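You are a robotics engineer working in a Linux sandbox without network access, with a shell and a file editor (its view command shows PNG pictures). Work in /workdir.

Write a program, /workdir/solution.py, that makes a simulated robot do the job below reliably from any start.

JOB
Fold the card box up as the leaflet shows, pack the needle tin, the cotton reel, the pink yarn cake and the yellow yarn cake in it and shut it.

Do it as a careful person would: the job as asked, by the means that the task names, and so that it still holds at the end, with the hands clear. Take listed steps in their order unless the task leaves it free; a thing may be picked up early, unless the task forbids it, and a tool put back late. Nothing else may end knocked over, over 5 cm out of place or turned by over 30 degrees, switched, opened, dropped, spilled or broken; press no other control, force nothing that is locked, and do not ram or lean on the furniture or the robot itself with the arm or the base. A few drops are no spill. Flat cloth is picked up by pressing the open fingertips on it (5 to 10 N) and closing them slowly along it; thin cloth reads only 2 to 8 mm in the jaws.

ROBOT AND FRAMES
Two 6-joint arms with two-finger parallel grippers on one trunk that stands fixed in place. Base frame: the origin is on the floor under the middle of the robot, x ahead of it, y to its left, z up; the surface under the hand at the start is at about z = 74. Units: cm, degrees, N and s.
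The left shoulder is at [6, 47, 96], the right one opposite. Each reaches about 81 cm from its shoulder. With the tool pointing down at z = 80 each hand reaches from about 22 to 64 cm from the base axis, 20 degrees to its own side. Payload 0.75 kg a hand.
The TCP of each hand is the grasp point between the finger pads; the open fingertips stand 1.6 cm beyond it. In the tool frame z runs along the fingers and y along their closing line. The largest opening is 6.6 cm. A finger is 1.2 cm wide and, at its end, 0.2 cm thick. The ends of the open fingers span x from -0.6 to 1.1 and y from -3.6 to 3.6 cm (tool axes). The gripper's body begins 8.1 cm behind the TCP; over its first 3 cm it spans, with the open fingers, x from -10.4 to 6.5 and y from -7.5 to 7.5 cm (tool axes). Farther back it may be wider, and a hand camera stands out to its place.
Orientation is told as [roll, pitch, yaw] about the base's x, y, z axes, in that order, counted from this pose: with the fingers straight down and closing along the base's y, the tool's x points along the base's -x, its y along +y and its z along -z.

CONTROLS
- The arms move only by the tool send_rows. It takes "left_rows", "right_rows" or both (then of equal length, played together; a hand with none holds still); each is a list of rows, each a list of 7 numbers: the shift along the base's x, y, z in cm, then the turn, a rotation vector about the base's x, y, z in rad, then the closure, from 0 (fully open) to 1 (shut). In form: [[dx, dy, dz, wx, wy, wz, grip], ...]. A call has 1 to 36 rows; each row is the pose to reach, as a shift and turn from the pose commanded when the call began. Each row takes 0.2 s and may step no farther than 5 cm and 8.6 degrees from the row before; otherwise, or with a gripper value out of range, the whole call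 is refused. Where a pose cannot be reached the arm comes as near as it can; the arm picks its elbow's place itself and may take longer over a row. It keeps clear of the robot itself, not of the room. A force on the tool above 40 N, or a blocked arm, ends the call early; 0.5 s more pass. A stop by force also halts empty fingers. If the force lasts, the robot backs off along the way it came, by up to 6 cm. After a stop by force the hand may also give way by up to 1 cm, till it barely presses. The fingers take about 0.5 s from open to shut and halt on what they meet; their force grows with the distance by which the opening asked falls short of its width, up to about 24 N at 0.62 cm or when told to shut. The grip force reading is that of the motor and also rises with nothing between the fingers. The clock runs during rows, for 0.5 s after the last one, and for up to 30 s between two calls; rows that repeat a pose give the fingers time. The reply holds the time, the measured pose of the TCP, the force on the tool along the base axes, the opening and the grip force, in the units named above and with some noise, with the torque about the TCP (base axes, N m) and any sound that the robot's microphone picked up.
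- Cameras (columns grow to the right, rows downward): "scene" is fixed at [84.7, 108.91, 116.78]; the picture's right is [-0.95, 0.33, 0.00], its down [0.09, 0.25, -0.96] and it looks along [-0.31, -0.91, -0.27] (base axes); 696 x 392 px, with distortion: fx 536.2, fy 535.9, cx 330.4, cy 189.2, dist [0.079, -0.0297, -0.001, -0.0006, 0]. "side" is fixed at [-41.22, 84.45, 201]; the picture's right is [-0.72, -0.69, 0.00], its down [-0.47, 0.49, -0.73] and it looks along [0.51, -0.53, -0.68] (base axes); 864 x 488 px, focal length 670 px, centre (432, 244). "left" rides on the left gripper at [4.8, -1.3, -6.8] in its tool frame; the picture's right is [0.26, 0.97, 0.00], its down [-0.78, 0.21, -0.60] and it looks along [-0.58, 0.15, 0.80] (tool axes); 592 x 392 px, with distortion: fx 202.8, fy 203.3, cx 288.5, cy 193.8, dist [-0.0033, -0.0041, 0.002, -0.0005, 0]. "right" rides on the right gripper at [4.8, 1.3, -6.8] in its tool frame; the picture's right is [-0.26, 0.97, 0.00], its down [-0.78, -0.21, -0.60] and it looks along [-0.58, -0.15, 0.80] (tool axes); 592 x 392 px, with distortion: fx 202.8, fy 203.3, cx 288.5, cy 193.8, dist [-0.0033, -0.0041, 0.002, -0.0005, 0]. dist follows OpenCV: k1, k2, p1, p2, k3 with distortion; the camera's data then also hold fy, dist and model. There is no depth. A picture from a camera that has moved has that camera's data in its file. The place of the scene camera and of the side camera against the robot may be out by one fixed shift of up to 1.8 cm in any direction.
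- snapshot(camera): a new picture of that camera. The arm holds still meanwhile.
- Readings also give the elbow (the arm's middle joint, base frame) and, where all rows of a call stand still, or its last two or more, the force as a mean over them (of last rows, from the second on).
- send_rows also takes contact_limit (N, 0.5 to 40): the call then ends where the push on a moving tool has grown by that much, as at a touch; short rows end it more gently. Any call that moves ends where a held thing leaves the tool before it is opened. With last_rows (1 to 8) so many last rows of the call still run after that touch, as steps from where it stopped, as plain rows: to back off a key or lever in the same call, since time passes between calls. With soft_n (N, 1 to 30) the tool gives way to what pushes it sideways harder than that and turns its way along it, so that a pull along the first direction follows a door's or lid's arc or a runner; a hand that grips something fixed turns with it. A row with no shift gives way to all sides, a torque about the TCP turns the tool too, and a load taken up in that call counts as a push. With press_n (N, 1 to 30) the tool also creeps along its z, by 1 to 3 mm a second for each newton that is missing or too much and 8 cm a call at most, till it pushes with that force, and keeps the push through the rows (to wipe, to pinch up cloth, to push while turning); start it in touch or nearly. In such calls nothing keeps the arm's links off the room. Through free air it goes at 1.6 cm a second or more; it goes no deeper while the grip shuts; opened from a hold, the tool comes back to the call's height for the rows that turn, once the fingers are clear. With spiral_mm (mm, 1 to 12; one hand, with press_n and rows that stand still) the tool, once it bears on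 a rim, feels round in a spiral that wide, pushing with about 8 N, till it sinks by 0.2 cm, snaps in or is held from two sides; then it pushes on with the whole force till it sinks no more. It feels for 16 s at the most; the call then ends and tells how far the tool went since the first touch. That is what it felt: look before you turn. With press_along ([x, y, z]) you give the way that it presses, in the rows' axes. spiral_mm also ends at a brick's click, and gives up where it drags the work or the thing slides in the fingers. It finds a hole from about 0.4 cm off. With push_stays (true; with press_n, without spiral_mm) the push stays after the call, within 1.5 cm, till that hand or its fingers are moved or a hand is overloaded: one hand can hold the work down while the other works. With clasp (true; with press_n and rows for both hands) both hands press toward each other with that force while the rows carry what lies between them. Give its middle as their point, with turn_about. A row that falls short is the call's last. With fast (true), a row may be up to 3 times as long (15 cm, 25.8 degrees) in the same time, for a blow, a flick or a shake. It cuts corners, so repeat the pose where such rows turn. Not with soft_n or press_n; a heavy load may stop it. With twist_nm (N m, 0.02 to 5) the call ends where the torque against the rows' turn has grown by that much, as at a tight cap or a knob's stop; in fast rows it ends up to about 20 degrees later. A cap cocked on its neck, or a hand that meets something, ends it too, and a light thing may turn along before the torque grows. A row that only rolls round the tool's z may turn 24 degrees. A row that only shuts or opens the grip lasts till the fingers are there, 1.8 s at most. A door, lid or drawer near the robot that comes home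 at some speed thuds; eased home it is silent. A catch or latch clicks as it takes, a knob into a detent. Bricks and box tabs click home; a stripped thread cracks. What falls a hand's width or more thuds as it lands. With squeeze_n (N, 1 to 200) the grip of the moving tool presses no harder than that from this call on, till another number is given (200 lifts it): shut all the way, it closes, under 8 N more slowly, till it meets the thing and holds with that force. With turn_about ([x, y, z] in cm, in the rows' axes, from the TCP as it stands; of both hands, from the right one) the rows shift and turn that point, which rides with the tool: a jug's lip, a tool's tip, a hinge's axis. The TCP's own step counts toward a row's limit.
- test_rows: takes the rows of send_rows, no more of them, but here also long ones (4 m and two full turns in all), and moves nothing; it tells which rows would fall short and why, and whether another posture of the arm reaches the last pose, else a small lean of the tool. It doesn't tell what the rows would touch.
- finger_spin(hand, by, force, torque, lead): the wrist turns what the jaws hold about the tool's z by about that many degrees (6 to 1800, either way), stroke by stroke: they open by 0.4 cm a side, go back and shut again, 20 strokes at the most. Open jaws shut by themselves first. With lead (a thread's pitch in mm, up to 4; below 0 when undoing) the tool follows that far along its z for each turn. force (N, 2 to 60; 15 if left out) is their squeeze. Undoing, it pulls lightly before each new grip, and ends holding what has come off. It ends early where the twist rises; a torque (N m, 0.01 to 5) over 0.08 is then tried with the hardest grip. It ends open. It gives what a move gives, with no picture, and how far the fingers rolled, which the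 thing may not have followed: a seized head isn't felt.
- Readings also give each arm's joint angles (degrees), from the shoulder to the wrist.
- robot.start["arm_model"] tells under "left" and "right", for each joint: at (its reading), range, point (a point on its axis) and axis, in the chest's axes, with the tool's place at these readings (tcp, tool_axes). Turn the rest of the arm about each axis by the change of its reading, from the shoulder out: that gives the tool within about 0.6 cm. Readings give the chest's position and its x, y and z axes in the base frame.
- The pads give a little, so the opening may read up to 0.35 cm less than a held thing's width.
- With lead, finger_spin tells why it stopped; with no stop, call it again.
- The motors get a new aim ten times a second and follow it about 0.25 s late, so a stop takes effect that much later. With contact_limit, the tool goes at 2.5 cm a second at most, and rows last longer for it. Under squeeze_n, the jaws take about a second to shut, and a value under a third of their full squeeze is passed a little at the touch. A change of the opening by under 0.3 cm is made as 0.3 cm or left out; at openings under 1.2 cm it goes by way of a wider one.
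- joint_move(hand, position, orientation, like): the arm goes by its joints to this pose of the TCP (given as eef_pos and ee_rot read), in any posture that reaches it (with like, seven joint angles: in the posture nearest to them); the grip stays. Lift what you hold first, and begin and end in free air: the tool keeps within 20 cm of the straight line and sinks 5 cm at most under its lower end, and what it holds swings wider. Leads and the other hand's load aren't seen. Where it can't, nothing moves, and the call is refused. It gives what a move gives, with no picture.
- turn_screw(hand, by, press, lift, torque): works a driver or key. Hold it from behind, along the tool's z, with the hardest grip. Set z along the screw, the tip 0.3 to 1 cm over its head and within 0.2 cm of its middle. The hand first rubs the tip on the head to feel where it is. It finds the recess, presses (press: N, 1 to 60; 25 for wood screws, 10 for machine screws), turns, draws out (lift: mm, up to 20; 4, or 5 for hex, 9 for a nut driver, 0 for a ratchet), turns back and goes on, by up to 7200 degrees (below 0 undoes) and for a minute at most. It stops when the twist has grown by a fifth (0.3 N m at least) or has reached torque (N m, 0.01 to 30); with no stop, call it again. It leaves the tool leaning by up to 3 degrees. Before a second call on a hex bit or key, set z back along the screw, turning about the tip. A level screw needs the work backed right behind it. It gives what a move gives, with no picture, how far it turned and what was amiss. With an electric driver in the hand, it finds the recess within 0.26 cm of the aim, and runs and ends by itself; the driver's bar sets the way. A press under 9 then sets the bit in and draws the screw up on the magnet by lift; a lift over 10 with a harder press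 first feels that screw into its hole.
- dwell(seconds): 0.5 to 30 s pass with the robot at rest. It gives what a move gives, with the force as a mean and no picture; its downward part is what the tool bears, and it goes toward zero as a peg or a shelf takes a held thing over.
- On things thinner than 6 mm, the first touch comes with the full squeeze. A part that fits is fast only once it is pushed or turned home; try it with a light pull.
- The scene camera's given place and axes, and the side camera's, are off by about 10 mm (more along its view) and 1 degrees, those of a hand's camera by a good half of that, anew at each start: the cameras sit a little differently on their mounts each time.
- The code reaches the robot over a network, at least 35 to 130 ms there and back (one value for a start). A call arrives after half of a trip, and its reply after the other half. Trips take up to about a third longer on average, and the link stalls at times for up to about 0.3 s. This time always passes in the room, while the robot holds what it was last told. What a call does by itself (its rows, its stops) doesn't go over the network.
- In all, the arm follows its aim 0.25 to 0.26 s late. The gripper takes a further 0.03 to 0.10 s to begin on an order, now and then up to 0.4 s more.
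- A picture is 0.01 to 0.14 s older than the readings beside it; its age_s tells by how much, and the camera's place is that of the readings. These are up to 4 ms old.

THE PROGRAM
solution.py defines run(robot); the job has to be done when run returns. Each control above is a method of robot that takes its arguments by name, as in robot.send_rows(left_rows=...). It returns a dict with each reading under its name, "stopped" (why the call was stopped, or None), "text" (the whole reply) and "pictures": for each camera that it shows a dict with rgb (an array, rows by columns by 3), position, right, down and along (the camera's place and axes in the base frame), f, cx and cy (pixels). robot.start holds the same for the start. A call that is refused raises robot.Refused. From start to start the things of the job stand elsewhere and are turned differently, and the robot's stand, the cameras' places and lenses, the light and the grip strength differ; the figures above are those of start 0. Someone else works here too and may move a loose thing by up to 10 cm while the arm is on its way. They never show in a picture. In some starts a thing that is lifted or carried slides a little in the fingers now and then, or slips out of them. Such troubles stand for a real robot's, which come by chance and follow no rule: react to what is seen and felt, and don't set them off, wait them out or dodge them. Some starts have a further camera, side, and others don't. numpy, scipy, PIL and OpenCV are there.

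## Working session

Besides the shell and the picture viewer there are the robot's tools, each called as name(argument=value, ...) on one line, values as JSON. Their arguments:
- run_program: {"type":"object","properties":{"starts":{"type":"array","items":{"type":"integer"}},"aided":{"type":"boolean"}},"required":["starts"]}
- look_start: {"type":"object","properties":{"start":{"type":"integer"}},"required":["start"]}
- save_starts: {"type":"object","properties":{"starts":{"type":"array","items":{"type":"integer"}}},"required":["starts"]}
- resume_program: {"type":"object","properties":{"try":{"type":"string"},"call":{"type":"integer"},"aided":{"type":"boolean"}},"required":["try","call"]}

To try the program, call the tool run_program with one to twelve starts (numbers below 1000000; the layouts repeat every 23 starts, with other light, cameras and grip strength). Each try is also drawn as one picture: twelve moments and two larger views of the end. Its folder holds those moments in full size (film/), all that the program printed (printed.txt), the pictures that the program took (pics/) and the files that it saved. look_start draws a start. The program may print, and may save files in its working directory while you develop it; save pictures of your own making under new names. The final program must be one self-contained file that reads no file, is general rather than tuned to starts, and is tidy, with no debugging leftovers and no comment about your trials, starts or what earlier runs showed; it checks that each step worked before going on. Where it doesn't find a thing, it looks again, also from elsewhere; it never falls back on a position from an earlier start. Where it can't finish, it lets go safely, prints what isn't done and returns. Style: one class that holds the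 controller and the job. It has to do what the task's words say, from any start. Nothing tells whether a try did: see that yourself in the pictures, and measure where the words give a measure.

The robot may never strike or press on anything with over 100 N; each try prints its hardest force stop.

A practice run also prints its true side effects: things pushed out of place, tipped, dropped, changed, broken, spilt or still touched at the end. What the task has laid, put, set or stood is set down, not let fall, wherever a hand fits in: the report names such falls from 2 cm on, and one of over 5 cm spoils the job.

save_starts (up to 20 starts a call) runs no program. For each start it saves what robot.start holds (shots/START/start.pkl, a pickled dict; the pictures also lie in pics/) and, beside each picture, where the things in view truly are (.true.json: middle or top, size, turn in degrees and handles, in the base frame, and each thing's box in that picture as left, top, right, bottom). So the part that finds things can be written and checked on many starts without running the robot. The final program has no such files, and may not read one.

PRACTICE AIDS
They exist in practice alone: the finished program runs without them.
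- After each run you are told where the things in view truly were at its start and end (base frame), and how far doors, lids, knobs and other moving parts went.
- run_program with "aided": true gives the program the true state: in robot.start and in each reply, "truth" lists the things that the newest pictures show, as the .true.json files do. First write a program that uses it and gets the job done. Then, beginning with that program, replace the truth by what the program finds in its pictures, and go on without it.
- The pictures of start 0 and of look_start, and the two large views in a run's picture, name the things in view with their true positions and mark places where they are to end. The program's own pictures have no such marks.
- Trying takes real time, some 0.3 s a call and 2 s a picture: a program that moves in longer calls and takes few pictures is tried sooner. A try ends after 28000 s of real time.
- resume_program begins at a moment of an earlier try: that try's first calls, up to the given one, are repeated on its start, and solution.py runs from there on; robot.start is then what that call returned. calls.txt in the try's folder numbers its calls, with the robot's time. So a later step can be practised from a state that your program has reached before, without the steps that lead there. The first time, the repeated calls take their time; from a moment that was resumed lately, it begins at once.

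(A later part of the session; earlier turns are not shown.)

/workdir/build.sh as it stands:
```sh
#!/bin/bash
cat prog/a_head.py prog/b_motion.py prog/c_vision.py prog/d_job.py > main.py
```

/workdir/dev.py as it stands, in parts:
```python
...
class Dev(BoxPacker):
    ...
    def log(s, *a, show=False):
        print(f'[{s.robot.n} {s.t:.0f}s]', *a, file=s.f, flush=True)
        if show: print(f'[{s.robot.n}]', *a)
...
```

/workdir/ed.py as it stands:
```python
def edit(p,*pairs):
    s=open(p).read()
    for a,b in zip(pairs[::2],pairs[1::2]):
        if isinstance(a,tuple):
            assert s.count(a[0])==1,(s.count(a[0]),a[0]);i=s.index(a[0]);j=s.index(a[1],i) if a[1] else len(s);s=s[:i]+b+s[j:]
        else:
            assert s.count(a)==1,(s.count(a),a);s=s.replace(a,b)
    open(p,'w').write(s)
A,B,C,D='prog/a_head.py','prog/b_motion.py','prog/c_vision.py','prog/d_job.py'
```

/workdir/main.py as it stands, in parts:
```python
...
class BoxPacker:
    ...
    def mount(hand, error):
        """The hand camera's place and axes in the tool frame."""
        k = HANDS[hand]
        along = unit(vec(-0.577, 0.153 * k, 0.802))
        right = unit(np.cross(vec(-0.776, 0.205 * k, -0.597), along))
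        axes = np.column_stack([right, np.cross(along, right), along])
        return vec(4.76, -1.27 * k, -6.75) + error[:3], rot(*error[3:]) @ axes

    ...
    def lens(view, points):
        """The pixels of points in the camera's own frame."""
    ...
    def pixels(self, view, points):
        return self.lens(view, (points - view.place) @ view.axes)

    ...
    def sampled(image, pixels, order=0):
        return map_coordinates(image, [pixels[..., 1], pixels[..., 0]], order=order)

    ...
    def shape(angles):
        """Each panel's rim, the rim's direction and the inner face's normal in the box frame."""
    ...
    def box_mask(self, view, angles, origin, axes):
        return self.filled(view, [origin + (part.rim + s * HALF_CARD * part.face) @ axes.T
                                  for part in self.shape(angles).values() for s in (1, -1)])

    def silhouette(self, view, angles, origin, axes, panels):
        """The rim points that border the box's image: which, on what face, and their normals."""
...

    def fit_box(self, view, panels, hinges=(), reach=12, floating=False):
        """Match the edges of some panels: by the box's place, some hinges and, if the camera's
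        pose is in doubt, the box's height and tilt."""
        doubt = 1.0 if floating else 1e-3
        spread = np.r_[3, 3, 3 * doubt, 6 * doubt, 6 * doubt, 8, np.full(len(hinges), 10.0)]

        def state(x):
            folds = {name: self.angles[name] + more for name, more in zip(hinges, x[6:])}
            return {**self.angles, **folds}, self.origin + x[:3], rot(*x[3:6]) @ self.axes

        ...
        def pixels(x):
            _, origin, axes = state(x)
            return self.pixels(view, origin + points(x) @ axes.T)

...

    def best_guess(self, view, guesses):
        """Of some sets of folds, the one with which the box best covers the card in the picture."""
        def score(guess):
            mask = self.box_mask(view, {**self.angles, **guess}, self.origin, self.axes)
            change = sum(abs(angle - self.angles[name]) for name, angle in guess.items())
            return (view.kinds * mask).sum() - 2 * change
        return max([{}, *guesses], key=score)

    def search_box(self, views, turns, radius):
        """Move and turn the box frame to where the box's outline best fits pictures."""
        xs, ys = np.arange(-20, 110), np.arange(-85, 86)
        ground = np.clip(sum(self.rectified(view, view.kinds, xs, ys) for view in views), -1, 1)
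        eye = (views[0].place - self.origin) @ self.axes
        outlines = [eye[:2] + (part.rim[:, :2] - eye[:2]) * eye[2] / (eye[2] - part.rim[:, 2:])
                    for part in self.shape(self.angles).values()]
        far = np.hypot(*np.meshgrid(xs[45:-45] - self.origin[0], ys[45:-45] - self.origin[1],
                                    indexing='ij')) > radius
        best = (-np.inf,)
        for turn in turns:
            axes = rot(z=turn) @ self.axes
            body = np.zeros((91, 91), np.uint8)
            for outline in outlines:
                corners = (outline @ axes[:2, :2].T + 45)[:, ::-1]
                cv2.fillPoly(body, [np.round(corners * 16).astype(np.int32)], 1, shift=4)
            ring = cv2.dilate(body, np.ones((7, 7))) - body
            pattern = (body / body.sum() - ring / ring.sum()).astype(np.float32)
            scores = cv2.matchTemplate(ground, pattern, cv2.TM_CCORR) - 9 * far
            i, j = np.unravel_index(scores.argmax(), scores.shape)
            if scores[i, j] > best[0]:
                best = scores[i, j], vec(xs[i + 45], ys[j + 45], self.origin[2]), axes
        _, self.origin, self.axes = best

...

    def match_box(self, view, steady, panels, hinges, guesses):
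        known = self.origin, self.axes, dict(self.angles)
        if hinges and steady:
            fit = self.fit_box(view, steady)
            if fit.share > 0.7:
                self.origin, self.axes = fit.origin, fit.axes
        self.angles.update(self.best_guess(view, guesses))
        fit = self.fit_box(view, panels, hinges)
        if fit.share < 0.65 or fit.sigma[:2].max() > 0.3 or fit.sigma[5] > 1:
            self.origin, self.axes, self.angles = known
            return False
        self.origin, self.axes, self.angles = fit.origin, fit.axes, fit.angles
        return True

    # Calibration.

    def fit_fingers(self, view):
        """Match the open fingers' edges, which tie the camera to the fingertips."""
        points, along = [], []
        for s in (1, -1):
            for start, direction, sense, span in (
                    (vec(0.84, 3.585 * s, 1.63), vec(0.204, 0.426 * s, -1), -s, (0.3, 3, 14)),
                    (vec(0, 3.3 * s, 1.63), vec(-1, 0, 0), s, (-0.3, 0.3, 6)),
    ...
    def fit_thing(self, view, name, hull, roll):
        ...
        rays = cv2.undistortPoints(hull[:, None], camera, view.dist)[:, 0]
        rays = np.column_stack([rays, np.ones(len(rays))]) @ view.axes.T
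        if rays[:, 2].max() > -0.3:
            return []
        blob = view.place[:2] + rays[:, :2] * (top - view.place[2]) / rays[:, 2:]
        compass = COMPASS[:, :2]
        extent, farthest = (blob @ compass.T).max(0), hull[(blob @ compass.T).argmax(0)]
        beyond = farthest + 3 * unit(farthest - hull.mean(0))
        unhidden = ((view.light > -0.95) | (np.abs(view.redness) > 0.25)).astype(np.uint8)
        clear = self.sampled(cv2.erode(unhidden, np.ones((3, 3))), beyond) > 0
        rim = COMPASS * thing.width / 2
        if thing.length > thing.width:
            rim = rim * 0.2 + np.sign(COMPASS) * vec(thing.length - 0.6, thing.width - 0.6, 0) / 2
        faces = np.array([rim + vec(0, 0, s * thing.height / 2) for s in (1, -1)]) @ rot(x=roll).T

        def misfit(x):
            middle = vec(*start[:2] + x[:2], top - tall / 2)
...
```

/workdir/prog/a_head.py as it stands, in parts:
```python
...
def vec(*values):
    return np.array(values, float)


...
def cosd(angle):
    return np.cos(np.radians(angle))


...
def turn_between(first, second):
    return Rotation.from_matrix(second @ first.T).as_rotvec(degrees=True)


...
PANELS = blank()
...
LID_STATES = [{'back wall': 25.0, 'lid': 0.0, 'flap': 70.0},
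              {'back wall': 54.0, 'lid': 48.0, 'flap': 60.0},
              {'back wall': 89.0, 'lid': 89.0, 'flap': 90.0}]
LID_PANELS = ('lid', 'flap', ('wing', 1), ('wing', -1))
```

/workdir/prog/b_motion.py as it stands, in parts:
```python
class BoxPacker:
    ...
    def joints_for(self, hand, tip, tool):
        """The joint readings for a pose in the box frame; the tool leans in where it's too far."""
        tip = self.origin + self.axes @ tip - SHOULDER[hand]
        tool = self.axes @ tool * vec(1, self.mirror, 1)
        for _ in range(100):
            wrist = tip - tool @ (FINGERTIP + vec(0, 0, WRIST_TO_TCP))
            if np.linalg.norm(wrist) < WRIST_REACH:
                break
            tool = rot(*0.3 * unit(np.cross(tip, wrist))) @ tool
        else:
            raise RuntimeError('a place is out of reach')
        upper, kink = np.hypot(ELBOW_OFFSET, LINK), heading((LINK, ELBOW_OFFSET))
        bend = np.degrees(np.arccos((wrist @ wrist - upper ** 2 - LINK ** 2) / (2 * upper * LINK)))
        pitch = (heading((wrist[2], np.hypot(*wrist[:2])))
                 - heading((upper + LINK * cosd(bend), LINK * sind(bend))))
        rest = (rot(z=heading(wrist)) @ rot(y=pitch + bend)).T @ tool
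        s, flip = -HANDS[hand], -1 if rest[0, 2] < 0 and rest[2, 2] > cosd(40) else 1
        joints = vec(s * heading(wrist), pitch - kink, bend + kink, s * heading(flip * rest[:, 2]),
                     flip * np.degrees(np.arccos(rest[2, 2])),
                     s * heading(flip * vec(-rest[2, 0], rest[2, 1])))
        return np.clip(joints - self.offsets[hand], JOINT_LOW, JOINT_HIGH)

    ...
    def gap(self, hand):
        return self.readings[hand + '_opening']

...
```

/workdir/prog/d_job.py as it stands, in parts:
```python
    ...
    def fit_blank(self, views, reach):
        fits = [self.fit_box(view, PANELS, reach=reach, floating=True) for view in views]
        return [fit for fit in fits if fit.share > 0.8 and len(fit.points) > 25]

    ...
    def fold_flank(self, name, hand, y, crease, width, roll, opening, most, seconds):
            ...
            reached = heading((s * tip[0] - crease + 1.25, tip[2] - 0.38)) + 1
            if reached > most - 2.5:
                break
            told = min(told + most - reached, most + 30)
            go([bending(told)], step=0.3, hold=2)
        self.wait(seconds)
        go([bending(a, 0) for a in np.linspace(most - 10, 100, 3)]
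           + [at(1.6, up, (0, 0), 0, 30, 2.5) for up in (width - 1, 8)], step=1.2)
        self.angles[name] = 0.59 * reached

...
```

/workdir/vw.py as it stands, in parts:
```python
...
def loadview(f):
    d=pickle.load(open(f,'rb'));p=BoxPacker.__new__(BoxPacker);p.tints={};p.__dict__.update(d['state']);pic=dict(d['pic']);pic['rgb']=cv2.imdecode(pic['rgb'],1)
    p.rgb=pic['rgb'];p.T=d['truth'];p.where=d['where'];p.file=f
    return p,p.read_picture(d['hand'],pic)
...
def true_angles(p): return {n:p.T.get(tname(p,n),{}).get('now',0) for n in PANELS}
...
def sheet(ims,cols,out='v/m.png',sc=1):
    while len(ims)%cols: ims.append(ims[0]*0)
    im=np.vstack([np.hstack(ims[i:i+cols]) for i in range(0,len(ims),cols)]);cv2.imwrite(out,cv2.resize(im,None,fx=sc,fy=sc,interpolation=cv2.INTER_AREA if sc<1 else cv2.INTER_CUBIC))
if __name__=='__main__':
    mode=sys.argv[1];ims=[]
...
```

```bash
cd /workdir; cat > t_float.py <<'EOF'
from vw import *
import re
for run in sorted(glob.glob('runs/093_start*')):
    L=open(run+'/log.txt').read()
    ms=re.findall(r'\[(\d+) \d+s\] LOOK.* flap ',L)
    for n in list(dict.fromkeys(ms))[:3]:
        p,v=loadview(f'{run}/view{int(n):03d}.pkl')
        T=true_angles(p)
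        out=''
        p.angles['flap']=T['flap']
        for fl in (False,True):
            f=p.fit_box(v,LID_PANELS,['flap'],floating=fl)
            tilt=turn_between(p.axes,f.axes)
            out+=f" | share {f.share:.2f} flap {f.angles['flap']:.0f}±{f.sigma[6]:.1f} d{(f.origin-p.origin).round(2)} t{tilt.round(1)}"
        print(run[5:],n,T['flap'],f"w {p.angles['wing',1]:.0f}/{T['wing',1]} {p.angles['wing',-1]:.0f}/{T['wing',-1]}",out)
EOF
python3 t_float.py; grep BLANK -A0 runs/093_start23/log.txt | cut -c1-600; grep CAL runs/093_start23/log.txt; grep LOOK runs/093_start23/log.txt | cut -c1-170 | head -42
```

```text
093_start23 352 1.3 w 101/95.0 99/95.5  | share 0.57 flap 0±2.8 d[-0.05 -0.17  0.  ] t[ 0.  -0.  -0.3] | share 0.78 flap -5±4.0 d[ 0.09 -0.17  0.74] t[-0.5  4.4 -0.2]
093_start23 354 1.2 w 101/95.0 99/95.5  | share 0.57 flap 1±3.1 d[-0.05 -0.19  0.  ] t[ 0.  -0.  -0.3] | share 0.72 flap -4±4.2 d[ 0.06 -0.2   0.82] t[-0.5  5.  -0.4]
093_start23 356 1.2 w 101/95.0 99/95.5  | share 0.76 flap 0±4.3 d[-0.38 -0.17  0.  ] t[ 0.  0. -1.] | share 0.97 flap -2±4.7 d[-0.08 -0.23  0.71] t[ 0.3  6.3 -0.5]
093_start24 391 1.2 w 97/97.7 98/95.0  | share 0.89 flap 1±2.9 d[-0.11  0.03  0.  ] t[ 0.  -0.  -0.6] | share 0.99 flap -3±3.7 d[-0.09  0.03  0.07] t[ 0.2 -1.9 -0.5]
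093_start24 403 74.5 w 97/97.7 98/95.0  | share 0.91 flap 74±1.1 d[0.12 0.03 0.  ] t[ 0.  -0.   0.2] | share 0.93 flap 74±2.1 d[ 0.15  0.09 -0.01] t[ 0.4 -0.6  0.4]
093_start25 380 1.2 w 98/98.4 94/95.4  | share 0.98 flap 0±3.6 d[-0.05  0.09 -0.  ] t[-0.   0.   0.1] | share 0.98 flap 3±4.7 d[ 0.06  0.09 -0.19] t[0.1 0.7 0.3]
093_start25 392 74.1 w 98/98.4 94/95.4  | share 0.96 flap 72±1.3 d[-0.02  0.02 -0.  ] t[-0.   0.  -0.1] | share 0.98 flap 74±2.1 d[0.06 0.12 0.01] t[-0.4  0.8  0. ]
093_start27 384 1.2 w 98/97.7 99/97.1  | share 0.91 flap 3±3.3 d[ 0.06 -0.01  0.  ] t[ 0.  -0.  -0.3] | share 0.97 flap -2±4.1 d[-0.01 -0.   -0.03] t[ 0.6 -1.  -0.4]
093_start27 396 75.0 w 98/97.7 99/97.0  | share 0.89 flap 76±1.2 d[0.02 0.02 0.  ] t[ 0. -0.  0.] | share 1.00 flap 76±2.3 d[-0.    0.08  0.04] t[ 0.4 -0.7  0. ]
093_start30 376 1.3 w 101/95.2 99/95.2  | share 0.58 flap 0±3.6 d[-0.03 -0.04  0.  ] t[-0.  -0.   0.4] | share 0.69 flap -1±4.4 d[ 0.21 -0.05  0.51] t[-0.8  5.6 -0.2]
093_start30 378 1.2 w 101/95.2 99/95.2  | share 0.51 flap -1±3.4 d[ 0.19 -0.08  0.  ] t[-0.  -0.  -0.1] | share 0.76 flap -3±4.4 d[ 0.15 -0.07  0.55] t[-0.5  5.3 -0.1]
093_start30 380 1.2 w 101/95.2 99/95.2  | share 0.80 flap 0±4.5 d[-0.23  0.05  0.  ] t[-0.   0.   0.5] | share 0.95 flap -2±5.0 d[-0.09  0.09  0.39] t[-0.6  5.8  0.3]
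093_start32 416 1.2 w 95/96.3 91/95.1  | share 0.85 flap 1±3.1 d[ 0.02  0.13 -0.  ] t[-0.   0.   0.5] | share 0.97 flap 4±4.6 d[ 0.2   0.13 -0.32] t[0.2 0.9 0.8]
093_start32 428 74.0 w 95/96.3 91/95.0  | share 0.85 flap 74±1.1 d[-0.01  0.12 -0.  ] t[-0.  0.  0.] | share 0.91 flap 73±1.9 d[ 0.13  0.07 -0.32] t[0.3 0.3 0.2]
093_start36 374 1.3 w 97/96.5 99/96.6  | share 0.88 flap 1±2.9 d[-0.08  0.2   0.  ] t[ 0.   0.  -0.1] | share 0.97 flap -3±3.8 d[-0.08  0.2   0.05] t[ 0.3 -1.1 -0.1]
093_start36 386 74.5 w 97/96.5 99/96.6  | share 0.86 flap 74±1.2 d[ 0.09 -0.01  0.  ] t[0.  0.  0.1] | share 1.00 flap 76±1.7 d[0.09 0.09 0.25] t[-0.3 -0.2  0.2]
093_start38 353 1.3 w 98/97.4 92/95.1  | share 0.97 flap 1±3.5 d[ 0.35  0.1  -0.  ] t[-0.   0.   0.6] | share 0.99 flap 4±4.7 d[0.33 0.11 0.02] t[-0.2  1.3  0.6]
093_start38 365 75.2 w 98/97.4 92/95.1  | share 0.95 flap 75±1.1 d[-0.17  0.05 -0.  ] t[-0.   0.  -0.2] | share 0.99 flap 77±1.9 d[-0.26  0.13  0.47] t[-1.3  1.3 -0.5]
093_start40 381 1.3 w 98/97.0 99/95.4  | share 0.84 flap -0±3.1 d[0.06 0.26 0.  ] t[0.  0.  0.4] | share 0.86 flap -3±4.2 d[-0.03  0.26  0.08] t[0.1 0.4 0.2]
093_start40 393 73.9 w 98/97.0 99/95.4  | share 0.85 flap 74±1.3 d[-0.01  0.04  0.  ] t[ 0.  0. -0.] | share 0.88 flap 76±1.9 d[-0.09  0.13  0.62] t[-1.3  0.8 -0.2]
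093_start42 418 1.3 w 98/97.4 99/95.5  | share 0.83 flap 1±3.1 d[0.14 0.93 0.  ] t[0.  0.  0.6] | share 0.84 flap -2±4.2 d[0.04 0.93 0.27] t[-0.2 -0.4  0.4]
093_start42 430 74.6 w 98/97.4 99/95.4  | share 0.86 flap 73±1.4 d[-0.07 -0.01  0.  ] t[ 0.  0. -0.] | share 0.88 flap 76±2.0 d[-0.19  0.08  0.69] t[-1.5  1.1 -0.2]
093_start44 353 1.3 w 97/97.1 100/95.7  | share 0.85 flap 4±3.0 d[0.05 0.02 0.  ] t[ 0.  -0.  -0.3] | share 0.94 flap -5±3.7 d[-0.13  0.02  0.54] t[-0.1 -3.6 -0.5]
093_start44 365 74.6 w 97/97.1 100/95.6  | share 0.78 flap 75±1.2 d[-0.12  0.1   0.  ] t[ 0. -0. -0.] | share 0.87 flap 75±2.4 d[-0.23  0.27  0.02] t[ 1.1 -0.5  0.1]
[38 58s] BLANK True 1 box [ 43.56 -12.3   73.83] err [-0.14 -0.3 ] yaw 3.2 err 0.2 {'left': array([-0.41, -0.19,  0.12,  2.05, -0.14, -0.52]), 'right': array([ 0.83,  0.21,  0.12, -3.15,  0.13, -1.66])} {'left': array([-0.09,  0.54,  0.86,  0.3 , -0.2 ,  0.1 ]), 'right': array([-0.02,  0.52,  0.11, -0.76, -0.43, -0.05])} edge 28.0 cpu 6
[38 58s] CAL 0.27 fits [('l', 188), ('r', 231), ('l', 45), ('l', 262), ('l', 172), ('l', 160), ('l', 161), ('l', 131), ('l', 94), ('l', 41), ('r', 77), ('r', 237), ('r', 157), ('r', 191), ('r', 149), ('r', 155), ('r', 121), ('r', 57)]
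[38 58s] CAL 0.27 fits [('l', 188), ('r', 232), ('l', 45), ('l', 262), ('l', 172), ('l', 160), ('l', 161), ('l', 131), ('l', 94), ('l', 42), ('r', 77), ('r', 237), ('r', 157), ('r', 191), ('r', 149), ('r', 155), ('r', 121), ('r', 56)]
[38 58s] CAL 0.27 fits [('l', 188), ('r', 232), ('l', 45), ('l', 262), ('l', 172), ('l', 160), ('l', 161), ('l', 131), ('l', 94), ('l', 42), ('r', 77), ('r', 237), ('r', 157), ('r', 191), ('r', 149), ('r', 155), ('r', 121), ('r', 56)]
[42 73s] LOOK ok=True share 0.97 n=147 sig [0.03 0.03 0.1 ] box [ 43.58 -12.33  73.83] err [-0.12 -0.33] yaw 3.1 err 0.1 side+1 0±1.3/-0.0
[54 94s] LOOK ok=True share 0.96 n=130 sig [0.04 0.03 0.1 ] box [38.68 -2.46 73.83] err [-0.12 -0.36] yaw 1.9 err -0.1 side+1 1±1.3/0.3
[66 112s] LOOK ok=True share 0.93 n=127 sig [0.04 0.04 0.11] box [38.31 -2.45 73.83] err [-0.09 -0.35] yaw 1.2 err 0.2 side+1 1±1.4/0.2
[86 153s] LOOK ok=True share 0.95 n=128 sig [0.04 0.03 0.1 ] box [37.81 -2.04 73.83] err [-0.09 -0.34] yaw -0.8 err 0.2 side+1 69±0.7/69.8
[104 194s] LOOK ok=True share 0.86 n=120 sig [0.04 0.03 0.11] box [37.49 -1.39 73.83] err [-0.11 -0.29] yaw -1.5 err -0.5 side+1 91±0.6/91.5
[106 196s] LOOK ok=True share 0.89 n=127 sig [0.03 0.03 0.11] box [37.49 -1.37 73.83] err [-0.11 -0.27] yaw -1.4 err -0.4 side-1 0±10.0/0.3
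[118 214s] LOOK ok=True share 0.93 n=140 sig [0.03 0.03 0.1 ] box [39.61 -2.25 73.83] err [-0.19 -0.35] yaw -0.5 err -0.5 side-1 -0±10.0/0.3
[137 253s] LOOK ok=True share 0.87 n=135 sig [0.03 0.03 0.1 ] box [39.55 -1.53 73.83] err [-0.05 -0.33] yaw 0.9 err -0.1 side-1 70±1.2/67.8
[151 288s] LOOK ok=True share 0.88 n=161 sig [0.03 0.02 0.1 ] box [38.97 -0.44 73.83] err [-0.13 -0.34] yaw 0.9 err -0.1 side-1 91±0.5/91.2
[153 290s] LOOK ok=True share 0.87 n=191 sig [0.02 0.03 0.09] box [39.04 -0.37 73.83] err [-0.06 -0.27] yaw 0.8 err -0.2 front ear-1 -29±0.9/-29.5
[165 308s] LOOK ok=True share 0.86 n=203 sig [0.02 0.02 0.09] box [39.76 -2.39 73.83] err [-0.04 -0.39] yaw -0.3 err -0.3 front ear-1 -29±0.9/-29.4
[175 340s] LOOK ok=True share 0.84 n=171 sig [0.02 0.03 0.1 ] box [39.71 -2.43 73.83] err [-0.09 -0.33] yaw -0.8 err -0.8 front ear-1 88±9.5/90.5
[177 342s] LOOK ok=True share 0.85 n=117 sig [0.03 0.03 0.12] box [39.69 -2.4  73.83] err [-0.11 -0.3 ] yaw -0.8 err -0.8 front ear+1 -24±0.8/-23.2
[185 365s] LOOK ok=True share 0.72 n=108 sig [0.03 0.03 0.14] box [39.8  -2.55 73.83] err [-0.   -0.45] yaw -1.1 err -0.1 front ear+1 89±9.6/89.7
[189 371s] LOOK ok=True share 0.96 n=153 sig [0.03 0.04 0.09] box [39.18 -1.56 73.83] err [-0.22 -0.06] yaw -1.1 err -0.1 back ear-1 -30±0.8/-29.4
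[199 403s] LOOK ok=True share 0.99 n=149 sig [0.03 0.04 0.1 ] box [39.23 -1.68 73.83] err [-0.17 -0.28] yaw -1.1 err -0.1 back ear-1 88±9.5/90.5
[201 405s] LOOK ok=True share 0.92 n=135 sig [0.03 0.03 0.1 ] box [39.33 -1.67 73.83] err [-0.07 -0.27] yaw -1.1 err -0.1 back ear+1 -30±0.7/-29.2
[209 428s] LOOK ok=True share 0.96 n=139 sig [0.02 0.03 0.1 ] box [39.31 -1.67 73.83] err [-0.19 -0.27] yaw -1.2 err -0.2 back ear+1 89±9.5/90.2
[213 434s] LOOK ok=True share 0.91 n=203 sig [0.02 0.03 0.1 ] box [38.94 -2.57 73.84] err [-0.16 -0.37] yaw -1.4 err -0.4 front wall 1±1.1/0.1
[225 462s] LOOK ok=True share 0.94 n=134 sig [0.02 0.05 0.1 ] box [39.09 -2.71 73.84] err [-0.11 -0.41] yaw -1.4 err -0.4 front wall 43±0.4/41.5
[227 464s] LOOK ok=True share 0.96 n=136 sig [0.02 0.03 0.1 ] box [39.08 -2.71 73.84] err [-0.12 -0.41] yaw -1.5 err -0.5 front wall 44±0.4/41.5
[250 506s] LOOK ok=True share 0.93 n=100 sig [0.03 0.04 0.15] box [39.17 -2.69 73.84] err [-0.13 -0.29] yaw -1.5 err -0.5 front wall 89±0.9/89.5
[256 514s] LOOK ok=True share 0.98 n=193 sig [0.03 0.04 0.15] box [38.43 -1.32 73.83] err [-0.27 -0.12] yaw -1.9 err -0.9 back wall -1±0.4/0.0
[259 518s] LOOK ok=True share 0.97 n=148 sig [0.03 0.03 0.11] box [38.65 -1.59 73.83] err [-0.05 -0.39] yaw -1.3 err -0.3 back wall 1±0.1/0.0
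[269 538s] LOOK ok=True share 0.97 n=123 sig [0.03 0.03 0.12] box [ 37.47 -12.14  73.83] err [-0.23 -0.34] yaw -0.3 err -0.3 back wall 0±0.1/0.0
[283 585s] LOOK ok=True share 0.96 n=182 sig [0.04 0.04 0.2 ] box [ 37.56 -12.17  73.83] err [-0.24 -0.27] yaw -0.4 err -0.4 back wall 31±0.3/31.1
[285 587s] LOOK ok=True share 0.97 n=182 sig [0.04 0.05 0.2 ] box [ 37.47 -12.11  73.83] err [-0.33 -0.21] yaw -0.3 err -0.3 back wall 31±0.4/31.1
[290 597s] LOOK ok=True share 0.97 n=77 sig [0.1  0.02 0.2 ] box [ 37.74 -12.18  73.83] err [-0.06 -1.18] yaw -0.0 err -0.0 wing+1 -1±1.7/0.4
[305 634s] LOOK ok=True share 0.74 n=72 sig [0.12 0.03 0.24] box [ 38.46 -12.09  73.83] err [ 0.66 -1.19] yaw 1.5 err 1.5 wing+1 101±9.6/95.1
[311 645s] LOOK ok=True share 0.87 n=155 sig [0.04 0.06 0.23] box [ 37.45 -11.95  73.83] err [-0.25 -0.15] yaw -0.5 err -0.5 back wall 24±0.5/25.3
[321 664s] LOOK ok=True share 0.88 n=197 sig [0.03 0.05 0.11] box [ 39.76 -11.83  73.83] err [-0.24 -0.33] yaw 0.5 err -0.5 back wall 24±0.2/25.7
[326 675s] LOOK ok=True share 0.81 n=61 sig [0.12 0.02 0.24] box [ 39.81 -11.84  73.83] err [-0.09 -1.04] yaw 0.5 err -0.5 wing-1 -2±3.0/0.9
[341 712s] LOOK ok=True share 0.88 n=96 sig [0.09 0.03 0.2 ] box [ 39.39 -11.86  73.83] err [-0.51 -1.06] yaw -0.4 err -0.4 wing-1 99±8.2/95.6
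[347 723s] LOOK ok=True share 0.90 n=200 sig [0.03 0.05 0.14] box [ 39.81 -11.63  73.83] err [-0.09 -0.03] yaw 0.6 err -0.4 back wall 24±0.3/24.7
[352 734s] LOOK ok=False share 0.57 n=58 sig [0.15 0.02 0.29] box [ 39.81 -11.63  73.83] err [-0.09 -0.93] yaw 0.6 err -0.4 flap 3±3.3/1.3
[352 734s] LOOK ok=False share 0.56 n=58 sig [0.15 0.02 0.29] box [ 41.   -13.    73.83] err [ 1.1 -2.3] yaw 3.6 err 2.6 flap 0±2.8/1.3
[354 736s] LOOK ok=False share 0.57 n=58 sig [0.15 0.03 0.3 ] box [ 39.81 -11.63  73.83] err [-0.09 -0.93] yaw 0.6 err -0.4 flap 5±3.5/1.2
[354 736s] LOOK ok=False share 0.57 n=58 sig [0.15 0.02 0.3 ] box [ 41.   -13.    73.83] err [ 1.1 -2.3] yaw 3.6 err 2.6 flap 1±2.9/1.2
[356 738s] LOOK ok=True share 0.69 n=82 sig [0.1  0.19 0.26] box [ 39.67 -11.16  73.83] err [-0.23 -0.46] yaw 0.4 err -0.6 flap 36±4.8/1.2
[365 760s] LOOK ok=False share 0.51 n=56 sig [0.15 0.07 0.32] box [ 39.67 -11.16  73.83] err [-0.33 -0.46] yaw 0.4 err -0.6 flap 15±3.9/1.2
[365 760s] LOOK ok=False share 0.35 n=36 sig [0.18 0.32 0.42] box [41.   -9.   73.83] err [1.  1.7] yaw 3.4 err 2.4 flap 52±5.0/1.2
[367 762s] LOOK ok=False share 0.50 n=53 sig [0.15 0.07 0.31] box [ 39.67 -11.16  73.83] err [-0.33 -0.46] yaw 0.4 err -0.6 flap 15±3.9/1.2
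```

```bash
cd /workdir; cat > t_sh.py <<'EOF'
from vw import *
p,v=loadview('runs/093_start29/view041.pkl')
L=v.light[::-1,::-1]
for y in range(240,330,8): print(' '.join(f'{L[y,x]:5.2f}' for x in range(270,370,6)))
print('fingers',[round(float(L[y,x]),2) for x,y in ((200,230),(150,150),(375,180),(400,60),(450,130),(100,200))])
# finger brightness over all views
import random
fs=sorted(glob.glob('runs/093_start*/view*.pkl'))+sorted(glob.glob('runs/088_start*/view*.pkl'));random.seed(0);random.shuffle(fs)
out=[]
for f in fs[:200]:
    p,v=loadview(f)
    pts=np.array([vec(0.36,3.45*s,1.63)+t*vec(-0.08,0.26*s,-1) for s in (1,-1) for t in np.linspace(0.3,3,8)])
    place,axes=p.mount(v.hand,p.mounts[v.hand])
    if p.gap(v.hand)<6.4: continue
    l=p.sampled(v.light,p.lens(v,(pts-place)@axes))
    out.append(np.percentile(l,[50,85]))
print(np.percentile(out,[5,50,90,99],axis=0))
EOF
python3 t_sh.py; ls t_*.py; cat t_roll.py | head -40
```

```text
-0.13 -0.15 -0.17 -0.19 -0.24 -0.27 -0.29 -0.32 -0.37 -0.39 -0.43 -0.50 -0.56 -0.46 -0.36 -0.30 -0.32
-0.19 -0.24 -0.28 -0.36 -0.62 -0.73 -0.71 -0.52 -0.45 -0.43 -0.41 -0.40 -0.38 -0.38 -0.36 -0.34 -0.33
-0.30 -0.37 -0.57 -0.66 -0.67 -0.69 -0.70 -0.71 -0.72 -0.50 -0.43 -0.42 -0.41 -0.39 -0.38 -0.37 -0.35
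-0.41 -0.45 -0.55 -0.55 -0.54 -0.73 -0.58 -0.61 -0.62 -0.66 -0.51 -0.45 -0.42 -0.41 -0.39 -0.38 -0.37
-0.52 -0.58 -0.56 -0.54 -0.57 -1.43 -0.63 -0.56 -0.57 -0.62 -0.70 -0.48 -0.43 -0.42 -0.40 -0.38 -0.38
-0.54 -0.57 -0.58 -0.57 -0.57 -0.55 -0.56 -0.58 -0.58 -0.74 -0.91 -0.73 -0.53 -0.46 -0.41 -0.39 -0.39
-0.51 -0.69 -0.67 -0.58 -0.57 -0.56 -0.57 -0.58 -0.67 -1.15 -0.82 -0.76 -0.70 -0.51 -0.45 -0.41 -0.40
-0.48 -0.55 -0.75 -1.11 -0.81 -0.68 -0.77 -0.99 -1.26 -0.91 -0.78 -0.76 -0.73 -0.54 -0.48 -0.44 -0.41
-0.47 -0.52 -0.56 -0.63 -0.72 -0.95 -1.04 -0.93 -0.82 -0.76 -0.74 -0.71 -0.66 -0.50 -0.48 -0.44 -0.42
-0.44 -0.49 -0.49 -0.46 -0.44 -0.46 -0.56 -0.68 -0.69 -0.67 -0.66 -0.61 -0.48 -0.45 -0.45 -0.44 -0.41
-0.36 -0.40 -0.40 -0.39 -0.37 -0.35 -0.36 -0.39 -0.47 -0.46 -0.44 -0.41 -0.41 -0.42 -0.43 -0.43 -0.41
-0.29 -0.30 -0.30 -0.31 -0.31 -0.30 -0.28 -0.28 -0.31 -0.32 -0.33 -0.35 -0.37 -0.40 -0.42 -0.42 -0.41
fingers [-1.63, -2.39, -1.8, -1.67, -1.69, -1.99]
[[-1.71 -1.58]
 [-1.52 -1.4 ]
 [-1.33 -1.23]
 [-1.1  -0.2 ]]
t_dbg.py
t_e2.py
t_edge.py
t_float.py
t_g.py
t_in.py
t_lid.py
t_ref.py
t_roll.py
t_sh.py
t_slots.py
t_start.py
from vw import *
import collections
st=collections.defaultdict(list)
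for f in sorted(glob.glob('runs/%s*/view*.pkl'%sys.argv[1])):
    d=pickle.load(open(f,'rb'))
    w=d['where'].split(':')[0]
    if w not in ('sight_thing','search_thing'): continue
    p,v=loadview(f)
    for k in THINGS:
        if k not in p.T: continue
        t=p.T[k]['centre']; up=k=='needle tin' and t[2]>75.3 and abs(t[1])>20
        r=p.find_thing(v,k)
        if not r: continue
        e=np.linalg.norm(r[0][0][:2]-t[:2]); dist=np.linalg.norm(v.place-t)
        st[k,w,up,int(r[0][0][3])].append((round(e,1),round(dist),[round(x[1],2) for x in r][:2],f[5:-4]))
for k,v in sorted(st.items()):
    print(k,len(v),'err',np.percentile([x[0] for x in v],[50,90,100]), *(v[:6] if bool(k[2])!=bool(k[3]) or k[2] else []),sep=' ')
```

```bash
cd /workdir; cat > t_look.py <<'EOF'
from vw import *
import re,collections
from multiprocessing import Pool
def long(n): return (n[:-2],int(n[-2:])) if n[-1]=='1' else n
def one(job):
    f,hs=job
    p,v=loadview(f); hinges=[h for h,_ in hs]; panels=tuple(PANELS); guesses=[{n:a} for n in hinges for a in range(0,111,5)]
    for s in (1,-1): p.angles['wing',s]=min(p.angles['wing',s],96.5)
    h=hinges[0]
    if h[0]=='side': panels=[q for q in PANELS if q[0] not in ('front ear','back ear')]
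    elif h[0] in('front ear','back ear'): panels=[q for q in PANELS if q==h or q[0]!=h[0]]; guesses=[{h:a} for a in range(-50,111,5)]
    elif h[0]=='wing' or h=='flap': panels=LID_PANELS
    elif len(hinges)==2: guesses=LID_STATES
    def carried(name): return name is not None and (name in hinges or carried(PANELS[name].parent))
    steady=[n for n in panels if not carried(n)]
    fits=[];orig=p.fit_box
    def fb(*a,**k):
        r=orig(*a,**k);fits.append(r);return r
    p.fit_box=fb
    ok=p.match_box(v,steady,panels,hinges,guesses)
    sh=[x.share for x in fits if x.origin is p.origin] or [fits[-1].share]
    return f,hinges[-1],ok,p.angles[hinges[-1]]-hs[-1][1],hs[-1][1],sh[0]
if __name__=='__main__':
    cv2.setNumThreads(1)
    jobs={}
    for pre in sys.argv[1:]:
      for run in sorted(glob.glob(f'runs/{pre}*')):
        for l in open(run+'/log.txt'):
            m=re.match(r'\[(\d+) \d+s\] LOOK.* yaw \S+ err \S+ (.*)',l)
            if m:
                hs=[(long(a.strip()),float(b)) for a,b in re.findall(r'([a-z +\-1]+?) -?\d+±[\d.]+/(-?[\d.]+)',m.group(2))]
                if hs: jobs.setdefault(f'{run}/view{int(m.group(1)):03d}.pkl',hs)
    R=Pool().map(one,list(jobs.items()))
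    st=collections.defaultdict(list)
    for r in R: st[r[1] if isinstance(r[1],str) else r[1][0]].append(r)
    for k,v in st.items():
        e=np.array([abs(r[3]) for r in v if r[2]]); sh=np.array([r[5] for r in v])
        print(k,len(v),'fail',sum(not r[2] for r in v),'err',np.percentile(e,[50,90,99,100]).round(1),'share',np.percentile(sh,[1,10,50]).round(2))
        print('   ',[(r[0][5:-4].replace('start','').replace('view',''),r[4],round(r[3]),round(r[5],2)) for r in v if not r[2] or abs(r[3])>7][:14])
EOF
nproc; time python3 t_look.py 088 093
```

```text
2
side 190 fail 1 err [ 0.6  1.8 41.4 57.3] share [0.78 0.85 0.92]
    [('088_2/076', 0.3, 3, np.float64(0.54)), ('088_6/053', -0.0, 57, np.float64(0.97)), ('088_9/065', 0.2, 40, np.float64(0.88)), ('093_32/065', 0.2, 53, np.float64(0.68))]
front ear 98 fail 0 err [0.6 2.2 2.5 2.8] share [0.7  0.79 0.87]
    []
back ear 96 fail 0 err [0.7 2.4 3.1 3.1] share [0.76 0.83 0.96]
    []
front wall 114 fail 10 err [1.3 2.  5.5 5.9] share [0.53 0.72 0.92]
    [('088_12/220', 51.6, 38, np.float64(0.53)), ('088_12/222', 51.6, 38, np.float64(0.56)), ('088_12/243', 51.7, 38, np.float64(0.54)), ('088_12/245', 51.7, 38, np.float64(0.51)), ('088_12/266', 51.7, 38, np.float64(0.54)), ('088_12/268', 51.7, 38, np.float64(0.54)), ('088_12/289', 51.7, 38, np.float64(0.55)), ('088_12/291', 51.7, 38, np.float64(0.54)), ('088_7/222', 89.5, 0, np.float64(0.64)), ('088_7/224', 89.5, 0, np.float64(0.61))]
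back wall 391 fail 21 err [0.8 2.7 5.1 5.7] share [0.6  0.76 0.89]
    [('088_7/235', 0.0, -1, np.float64(0.63)), ('088_7/237', 0.0, -1, np.float64(0.62)), ('088_7/249', -0.1, -1, np.float64(0.63)), ('088_7/251', -0.1, -1, np.float64(0.64)), ('088_7/355', 24.2, -1, np.float64(0.62)), ('088_7/357', 24.2, -1, np.float64(0.65)), ('088_7/369', 25.0, -2, np.float64(0.63)), ('088_7/390', 25.0, -2, np.float64(0.59)), ('088_7/392', 25.0, -2, np.float64(0.61)), ('088_7/396', 25.0, -2, np.float64(0.62)), ('088_7/398', 25.0, -2, np.float64(0.63)), ('088_7/416', 25.0, -2, np.float64(0.61)), ('088_7/418', 25.0, -2, np.float64(0.61)), ('088_7/422', 25.0, -2, np.float64(0.62))]
wing 89 fail 0 err [1.  3.9 6.6 8.1] share [0.73 0.88 0.97]
    [('088_2/309', 95.9, 8, np.float64(0.66))]
flap 75 fail 0 err [ 1.7 13.2 17.4 21.3] share [0.8  0.87 0.97]
    [('088_2/360', 1.2, 16, np.float64(0.88)), ('093_23/356', 1.2, 12, np.float64(0.91)), ('093_23/369', 1.2, 13, np.float64(0.95)), ('093_23/371', 1.2, 21, np.float64(0.91)), ('093_23/384', 1.2, 13, np.float64(0.84)), ('093_23/397', 1.1, 14, np.float64(0.94)), ('093_23/410', 1.1, 14, np.float64(0.97)), ('093_23/423', 1.1, 13, np.float64(0.97)), ('093_23/436', 1.1, 15, np.float64(0.93)), ('093_23/449', 1.0, 13, np.float64(0.88)), ('093_30/380', 1.2, 15, np.float64(0.98)), ('093_40/381', 1.3, 7, np.float64(0.95)), ('093_42/418', 1.3, 7, np.float64(0.99))]
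lid 40 fail 0 err [2.3 3.7 5.4 6.3] share [0.8  0.82 0.89]
    []
real	1m27.701s
user	2m49.137s
sys	0m1.002s
```

```bash
cd /workdir; grep -A3 "^\[53 " runs/088_start6/log.txt | cut -c1-200;  grep -A3 "^\[65 " runs/088_start9/log.txt runs/093_start32/log.txt| cut -c1-200; python3 vw.py k 2 runs/088_start6/view053.pkl runs/093_start32/view065.pkl runs/088_start7/view235.pkl runs/088_start7/view390.pkl
```

```text
[53 92s] LOOK ok=True share 0.97 n=118 sig [0.04 0.14 0.13] box [44.28 -9.52 73.69] err [0.28 0.58] yaw 170.8 err -0.2 side+1 57±1.1/-0.0
[54 94s] travel:371<press:383  R[ 0.  17.9  8.1] d[ 0.  -0.1  0.1] F[ 2. -1.  4.] o0.0    
[55 96s] press:384<drag_blank:937  R[ 0.1 18.1  0.6] d[0.1 0.1 0.1] F[-2.  1.  8.] o0.0    
[56 98s] travel:371<press:383  L[-0.  -3.9  8.1] d[-0.   0.1  0.1] F[-17. -14.   2.] o0.0 R[ 0.2 18.   0.6] d[0.2 0.  0.1] F[-2.  1.  8.] o0.0    
runs/088_start9/log.txt:[65 116s] LOOK ok=True share 0.88 n=130 sig [0.07 0.08 0.17] box [37.95 -2.2  73.5 ] err [ 0.25 -0.2 ] yaw -10.9 err 0.1 side+1 40±1.9/0.2
runs/088_start9/log.txt-[66 118s] travel:371<press:383  L[ 0.2 17.8  8.2] d[ 0.2 -0.2  0.2] F[-0.  1.  3.] o0.0    
runs/088_start9/log.txt-[67 120s] press:384<drag_blank:937  L[-0.  18.   0.6] d[-0.  -0.   0.1] F[-4.  1.  8.] o0.0    
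runs/088_start9/log.txt-[68 122s] travel:371<press:383  L[ 0.  17.9  0.7] d[ 0.  -0.1  0.2] F[-4.  1. 10.] o0.0 R[ 0.2 -4.1  8.1] d[ 0.2 -0.1  0.1] F[1. 1. 3.] o0.0    
--
runs/093_start32/log.txt:[65 111s] LOOK ok=True share 0.68 n=112 sig [0.14 0.12 0.32] box [38.7  -2.38 73.56] err [1.2  0.02] yaw -9.9 err 2.1 side+1 53±3.0/0.2
runs/093_start32/log.txt-[66 113s] travel:374<press:386  L[-0.1 17.9  7.9] d[-0.1 -0.1 -0.1] F[-3.  1.  4.] o0.0    
runs/093_start32/log.txt-[67 115s] press:387<drag_blank:942  L[ 0.2 17.9  0.6] d[ 0.2 -0.1  0.1] F[-1. -1.  9.] o0.0    
runs/093_start32/log.txt-[68 117s] travel:374<press:386  L[ 0.2 17.9  0.6] d[ 0.2 -0.1  0.1] F[0. 0. 7.] o0.0 R[ 0. -4.  8.] d[ 0.  0. -0.] F[1. 1. 4.] o0.0    
```

View /workdir/v/m.png

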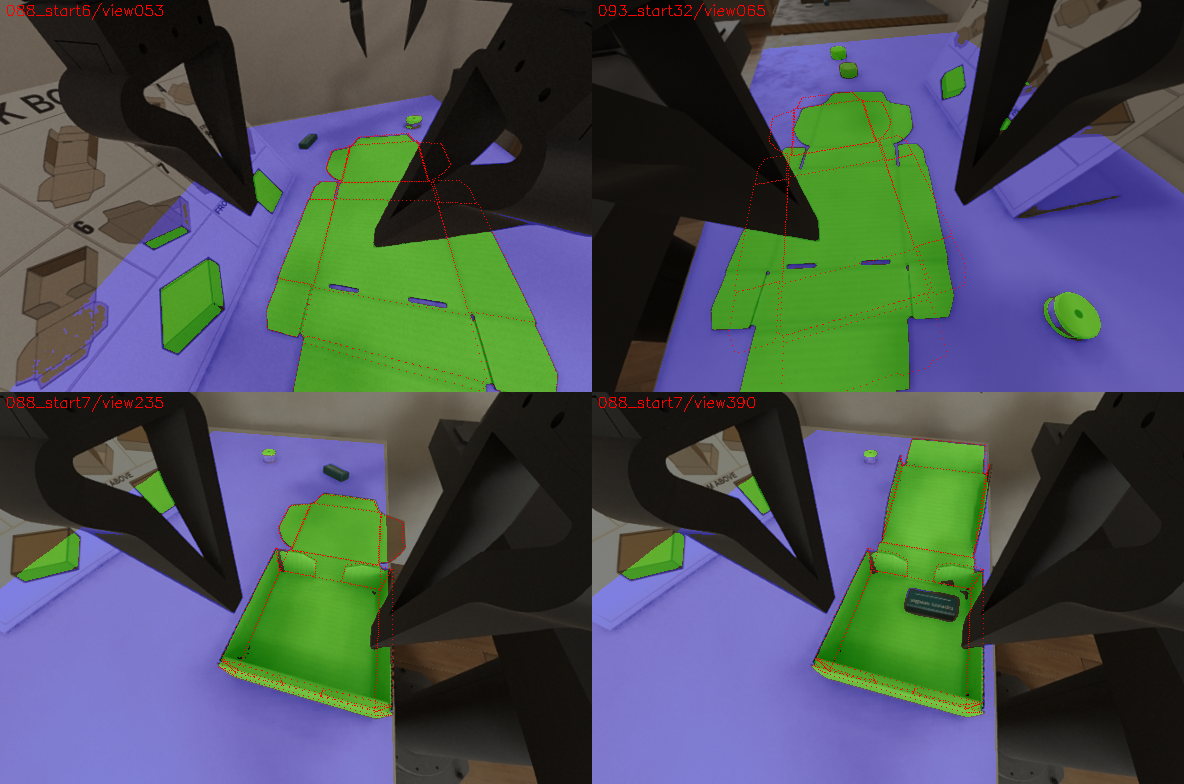

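```bash
cd /workdir; cat > e2.py <<'EOF'
from ed import *
edit(C, ("    def best_guess(self, view, guesses):", "    def search_box("), '''    def cover(self, view, angles, origin, axes):
        """How well the box covers the card in a picture, less a little for unexpected folds."""
        change = sum(abs(angles[name] - self.angles[name]) for name in PANELS)
        return (view.kinds * self.box_mask(view, angles, origin, axes)).sum() - 2 * change

''',
("    def match_box(self, view, steady", "    # Calibration."), '''    def match_box(self, view, steady, panels, hinges, guesses):
        """Fit the box from the folds expected and from the guess that suits the picture best."""
        known = self.origin, self.axes
        if hinges and steady:
            fit = self.fit_box(view, self.angles, steady)
            if fit.share > 0.7:
                self.origin, self.axes = fit.origin, fit.axes
        guess = max(({**self.angles, **guess} for guess in [{}, *guesses]),
                    key=lambda angles: self.cover(view, angles, self.origin, self.axes))
        fits = [self.fit_box(view, angles, panels, hinges)
                for angles in [guess] + [self.angles] * (guess != self.angles)]
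        fit = max(fits, key=lambda fit: self.cover(view, fit.angles, fit.origin, fit.axes))
        if fit.share < 0.65 or fit.sigma[:2].max() > 0.3 or fit.sigma[5] > 1:
            self.origin, self.axes = known
            return False
        self.origin, self.axes, self.angles = fit.origin, fit.axes, fit.angles
        return True

''',
"    def fit_box(self, view, panels, hinges=(), reach=12, floating=False):", "    def fit_box(self, view, expected, panels, hinges=(), reach=12, floating=False):",
"""            folds = {name: self.angles[name] + more for name, more in zip(hinges, x[6:])}
            return {**self.angles, **folds},""", """            folds = {name: expected[name] + more for name, more in zip(hinges, x[6:])}
            return {**expected, **folds},""",
"(view.light > -0.95)", "(view.light > -1.15)")
edit(D, "self.fit_box(view, PANELS, reach=reach, floating=True) for view in views]", "self.fit_box(view, self.angles, PANELS, (), reach, floating=True) for view in views]",
"self.angles[name] = 0.59 * reached", "self.angles[name] = min(0.59 * reached, 96.5)")
edit(B, "rest[2, 2] > cosd(40)", "rest[2, 2] > cosd(28)")
EOF
python3 e2.py; ./build.sh; time python3 t_look.py 088 093
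```

```text
side 190 fail 0 err [0.6 1.8 3.4 3.7] share [0.8  0.85 0.92]
    []
front ear 98 fail 0 err [0.6 2.2 2.5 2.8] share [0.7  0.79 0.87]
    []
back ear 96 fail 0 err [0.7 2.4 3.1 3.1] share [0.76 0.83 0.96]
    []
front wall 114 fail 10 err [1.3 1.9 5.5 5.9] share [0.44 0.72 0.92]
    [('088_12/220', 51.6, 38, np.float64(0.43)), ('088_12/222', 51.6, 38, np.float64(0.48)), ('088_12/243', 51.7, 38, np.float64(0.45)), ('088_12/245', 51.7, 38, np.float64(0.44)), ('088_12/266', 51.7, 38, np.float64(0.45)), ('088_12/268', 51.7, 38, np.float64(0.47)), ('088_12/289', 51.7, 38, np.float64(0.45)), ('088_12/291', 51.7, 38, np.float64(0.45)), ('088_7/222', 89.5, 0, np.float64(0.64)), ('088_7/224', 89.5, 0, np.float64(0.61))]
back wall 391 fail 22 err [0.8 2.7 5.1 5.7] share [0.6  0.76 0.89]
    [('088_7/235', 0.0, -1, np.float64(0.63)), ('088_7/237', 0.0, -1, np.float64(0.62)), ('088_7/249', -0.1, -1, np.float64(0.63)), ('088_7/251', -0.1, -1, np.float64(0.64)), ('088_7/355', 24.2, -1, np.float64(0.62)), ('088_7/357', 24.2, -1, np.float64(0.65)), ('088_7/369', 25.0, -2, np.float64(0.63)), ('088_7/372', 25.0, 3, np.float64(0.65)), ('088_7/390', 25.0, -2, np.float64(0.59)), ('088_7/392', 25.0, -2, np.float64(0.61)), ('088_7/396', 25.0, -2, np.float64(0.62)), ('088_7/398', 25.0, -2, np.float64(0.63)), ('088_7/416', 25.0, -2, np.float64(0.61)), ('088_7/418', 25.0, -2, np.float64(0.61))]
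wing 89 fail 0 err [ 0.7  2.3  6.2 21.6] share [0.84 0.9  0.97]
    [('093_32/357', 36.0, -22, np.float64(0.9))]
flap 75 fail 0 err [ 1.1  9.3 16.7 21.3] share [0.8  0.87 0.97]
    [('093_23/369', 1.2, 13, np.float64(0.95)), ('093_23/371', 1.2, 21, np.float64(0.91)), ('093_23/384', 1.2, 13, np.float64(0.84)), ('093_23/397', 1.1, 14, np.float64(0.94)), ('093_23/410', 1.1, 14, np.float64(0.97)), ('093_23/423', 1.1, 13, np.float64(0.97)), ('093_23/436', 1.1, 15, np.float64(0.93)), ('093_23/449', 1.0, 13, np.float64(0.88))]
lid 40 fail 0 err [2.3 3.7 5.4 6.3] share [0.8  0.83 0.89]
    []
real	1m45.234s
user	3m24.946s
sys	0m0.891s
```

```bash
cd /workdir; time python3 t_look.py 093; cat > t_pts.py <<'EOF'
from vw import *
ims=[]
for f in sys.argv[1:]:
    p,v=loadview(f); fit=p.fit_box(v,p.angles,tuple(PANELS),['back wall'])
    print(fit.share,{k:(round(fit.angles[k]),a) for k,a in true_angles(p).items()})
    im=p.rgb[:,:,::-1].copy(); im=cv2.resize(im,None,fx=3,fy=3,interpolation=cv2.INTER_CUBIC)
    ch,dep,nor=p.silhouette(v,fit.angles,fit.origin,fit.axes,tuple(PANELS))
    parts=p.shape(fit.angles); rim=np.vstack([parts[n].rim for n in PANELS])[ch]+dep*np.vstack([parts[n].face for n in PANELS])[ch]
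    for x,y in p.pixels(v,fit.origin+rim@fit.axes.T): cv2.circle(im,(int(x*3+1),int(y*3+1)),2,(0,0,255),-1)
    for x,y in fit.found: cv2.circle(im,(int(x*3+1),int(y*3+1)),2,(0,255,0),-1)
    ims.append(im[::-1,::-1][100:1050,550:1350].copy())
sheet(ims,len(ims))
EOF
python3 t_pts.py runs/088_start7/view235.pkl runs/088_start7/view390.pkl
```

```text
side 109 fail 0 err [0.6 1.9 3.4 3.7] share [0.79 0.85 0.92]
    []
front ear 50 fail 0 err [0.7 2.  2.5 2.5] share [0.69 0.76 0.84]
    []
back ear 47 fail 0 err [0.9 2.6 3.  3.1] share [0.75 0.79 0.92]
    []
front wall 48 fail 0 err [1.3 2.  2.2 2.3] share [0.8  0.84 0.92]
    []
back wall 178 fail 0 err [1.  3.  4.8 5.7] share [0.72 0.82 0.89]
    []
wing 45 fail 0 err [ 1.   2.4 13.9 21.6] share [0.83 0.88 0.98]
    [('093_32/357', 36.0, -22, np.float64(0.9))]
flap 49 fail 0 err [ 1.4 13.3 18.3 21.3] share [0.84 0.9  0.97]
    [('093_23/369', 1.2, 13, np.float64(0.95)), ('093_23/371', 1.2, 21, np.float64(0.91)), ('093_23/384', 1.2, 13, np.float64(0.84)), ('093_23/397', 1.1, 14, np.float64(0.94)), ('093_23/410', 1.1, 14, np.float64(0.97)), ('093_23/423', 1.1, 13, np.float64(0.97)), ('093_23/436', 1.1, 15, np.float64(0.93)), ('093_23/449', 1.0, 13, np.float64(0.88))]
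lid 20 fail 0 err [2.1 3.2 3.8 3.8] share [0.82 0.83 0.9 ]
    []
0.6324324324324324 {'floor': (0, 0), 'front wall': (85, 89.5), 'wall top': (85, 91.1), 'inner wall': (95, 88.1), 'back wall': (0, 0.0), 'lid': (0, -0.0), 'flap': (0, 0.3), ('side', 1): (90, 89.9), ('front ear', 1): (90, 89.6), ('back ear', 1): (90, 89.5), ('wing', 1): (0, 0.4), ('side', -1): (90, 89.9), ('front ear', -1): (90, 89.6), ('back ear', -1): (90, 90.1), ('wing', -1): (0, 0.4)}
0.6009852216748769 {'floor': (0, 0), 'front wall': (85, 89.5), 'wall top': (85, 86.4), 'inner wall': (95, 92.8), 'back wall': (27, 25.0), 'lid': (0, -1.5), 'flap': (74, 73.8), ('side', 1): (90, 89.7), ('front ear', 1): (90, 89.6), ('back ear', 1): (90, 88.8), ('wing', 1): (98, 96.6), ('side', -1): (90, 89.7), ('front ear', -1): (90, 89.6), ('back ear', -1): (90, 89.3), ('wing', -1): (99, 94.6)}
real	0m52.302s
user	1m40.571s
sys	0m0.433s
```

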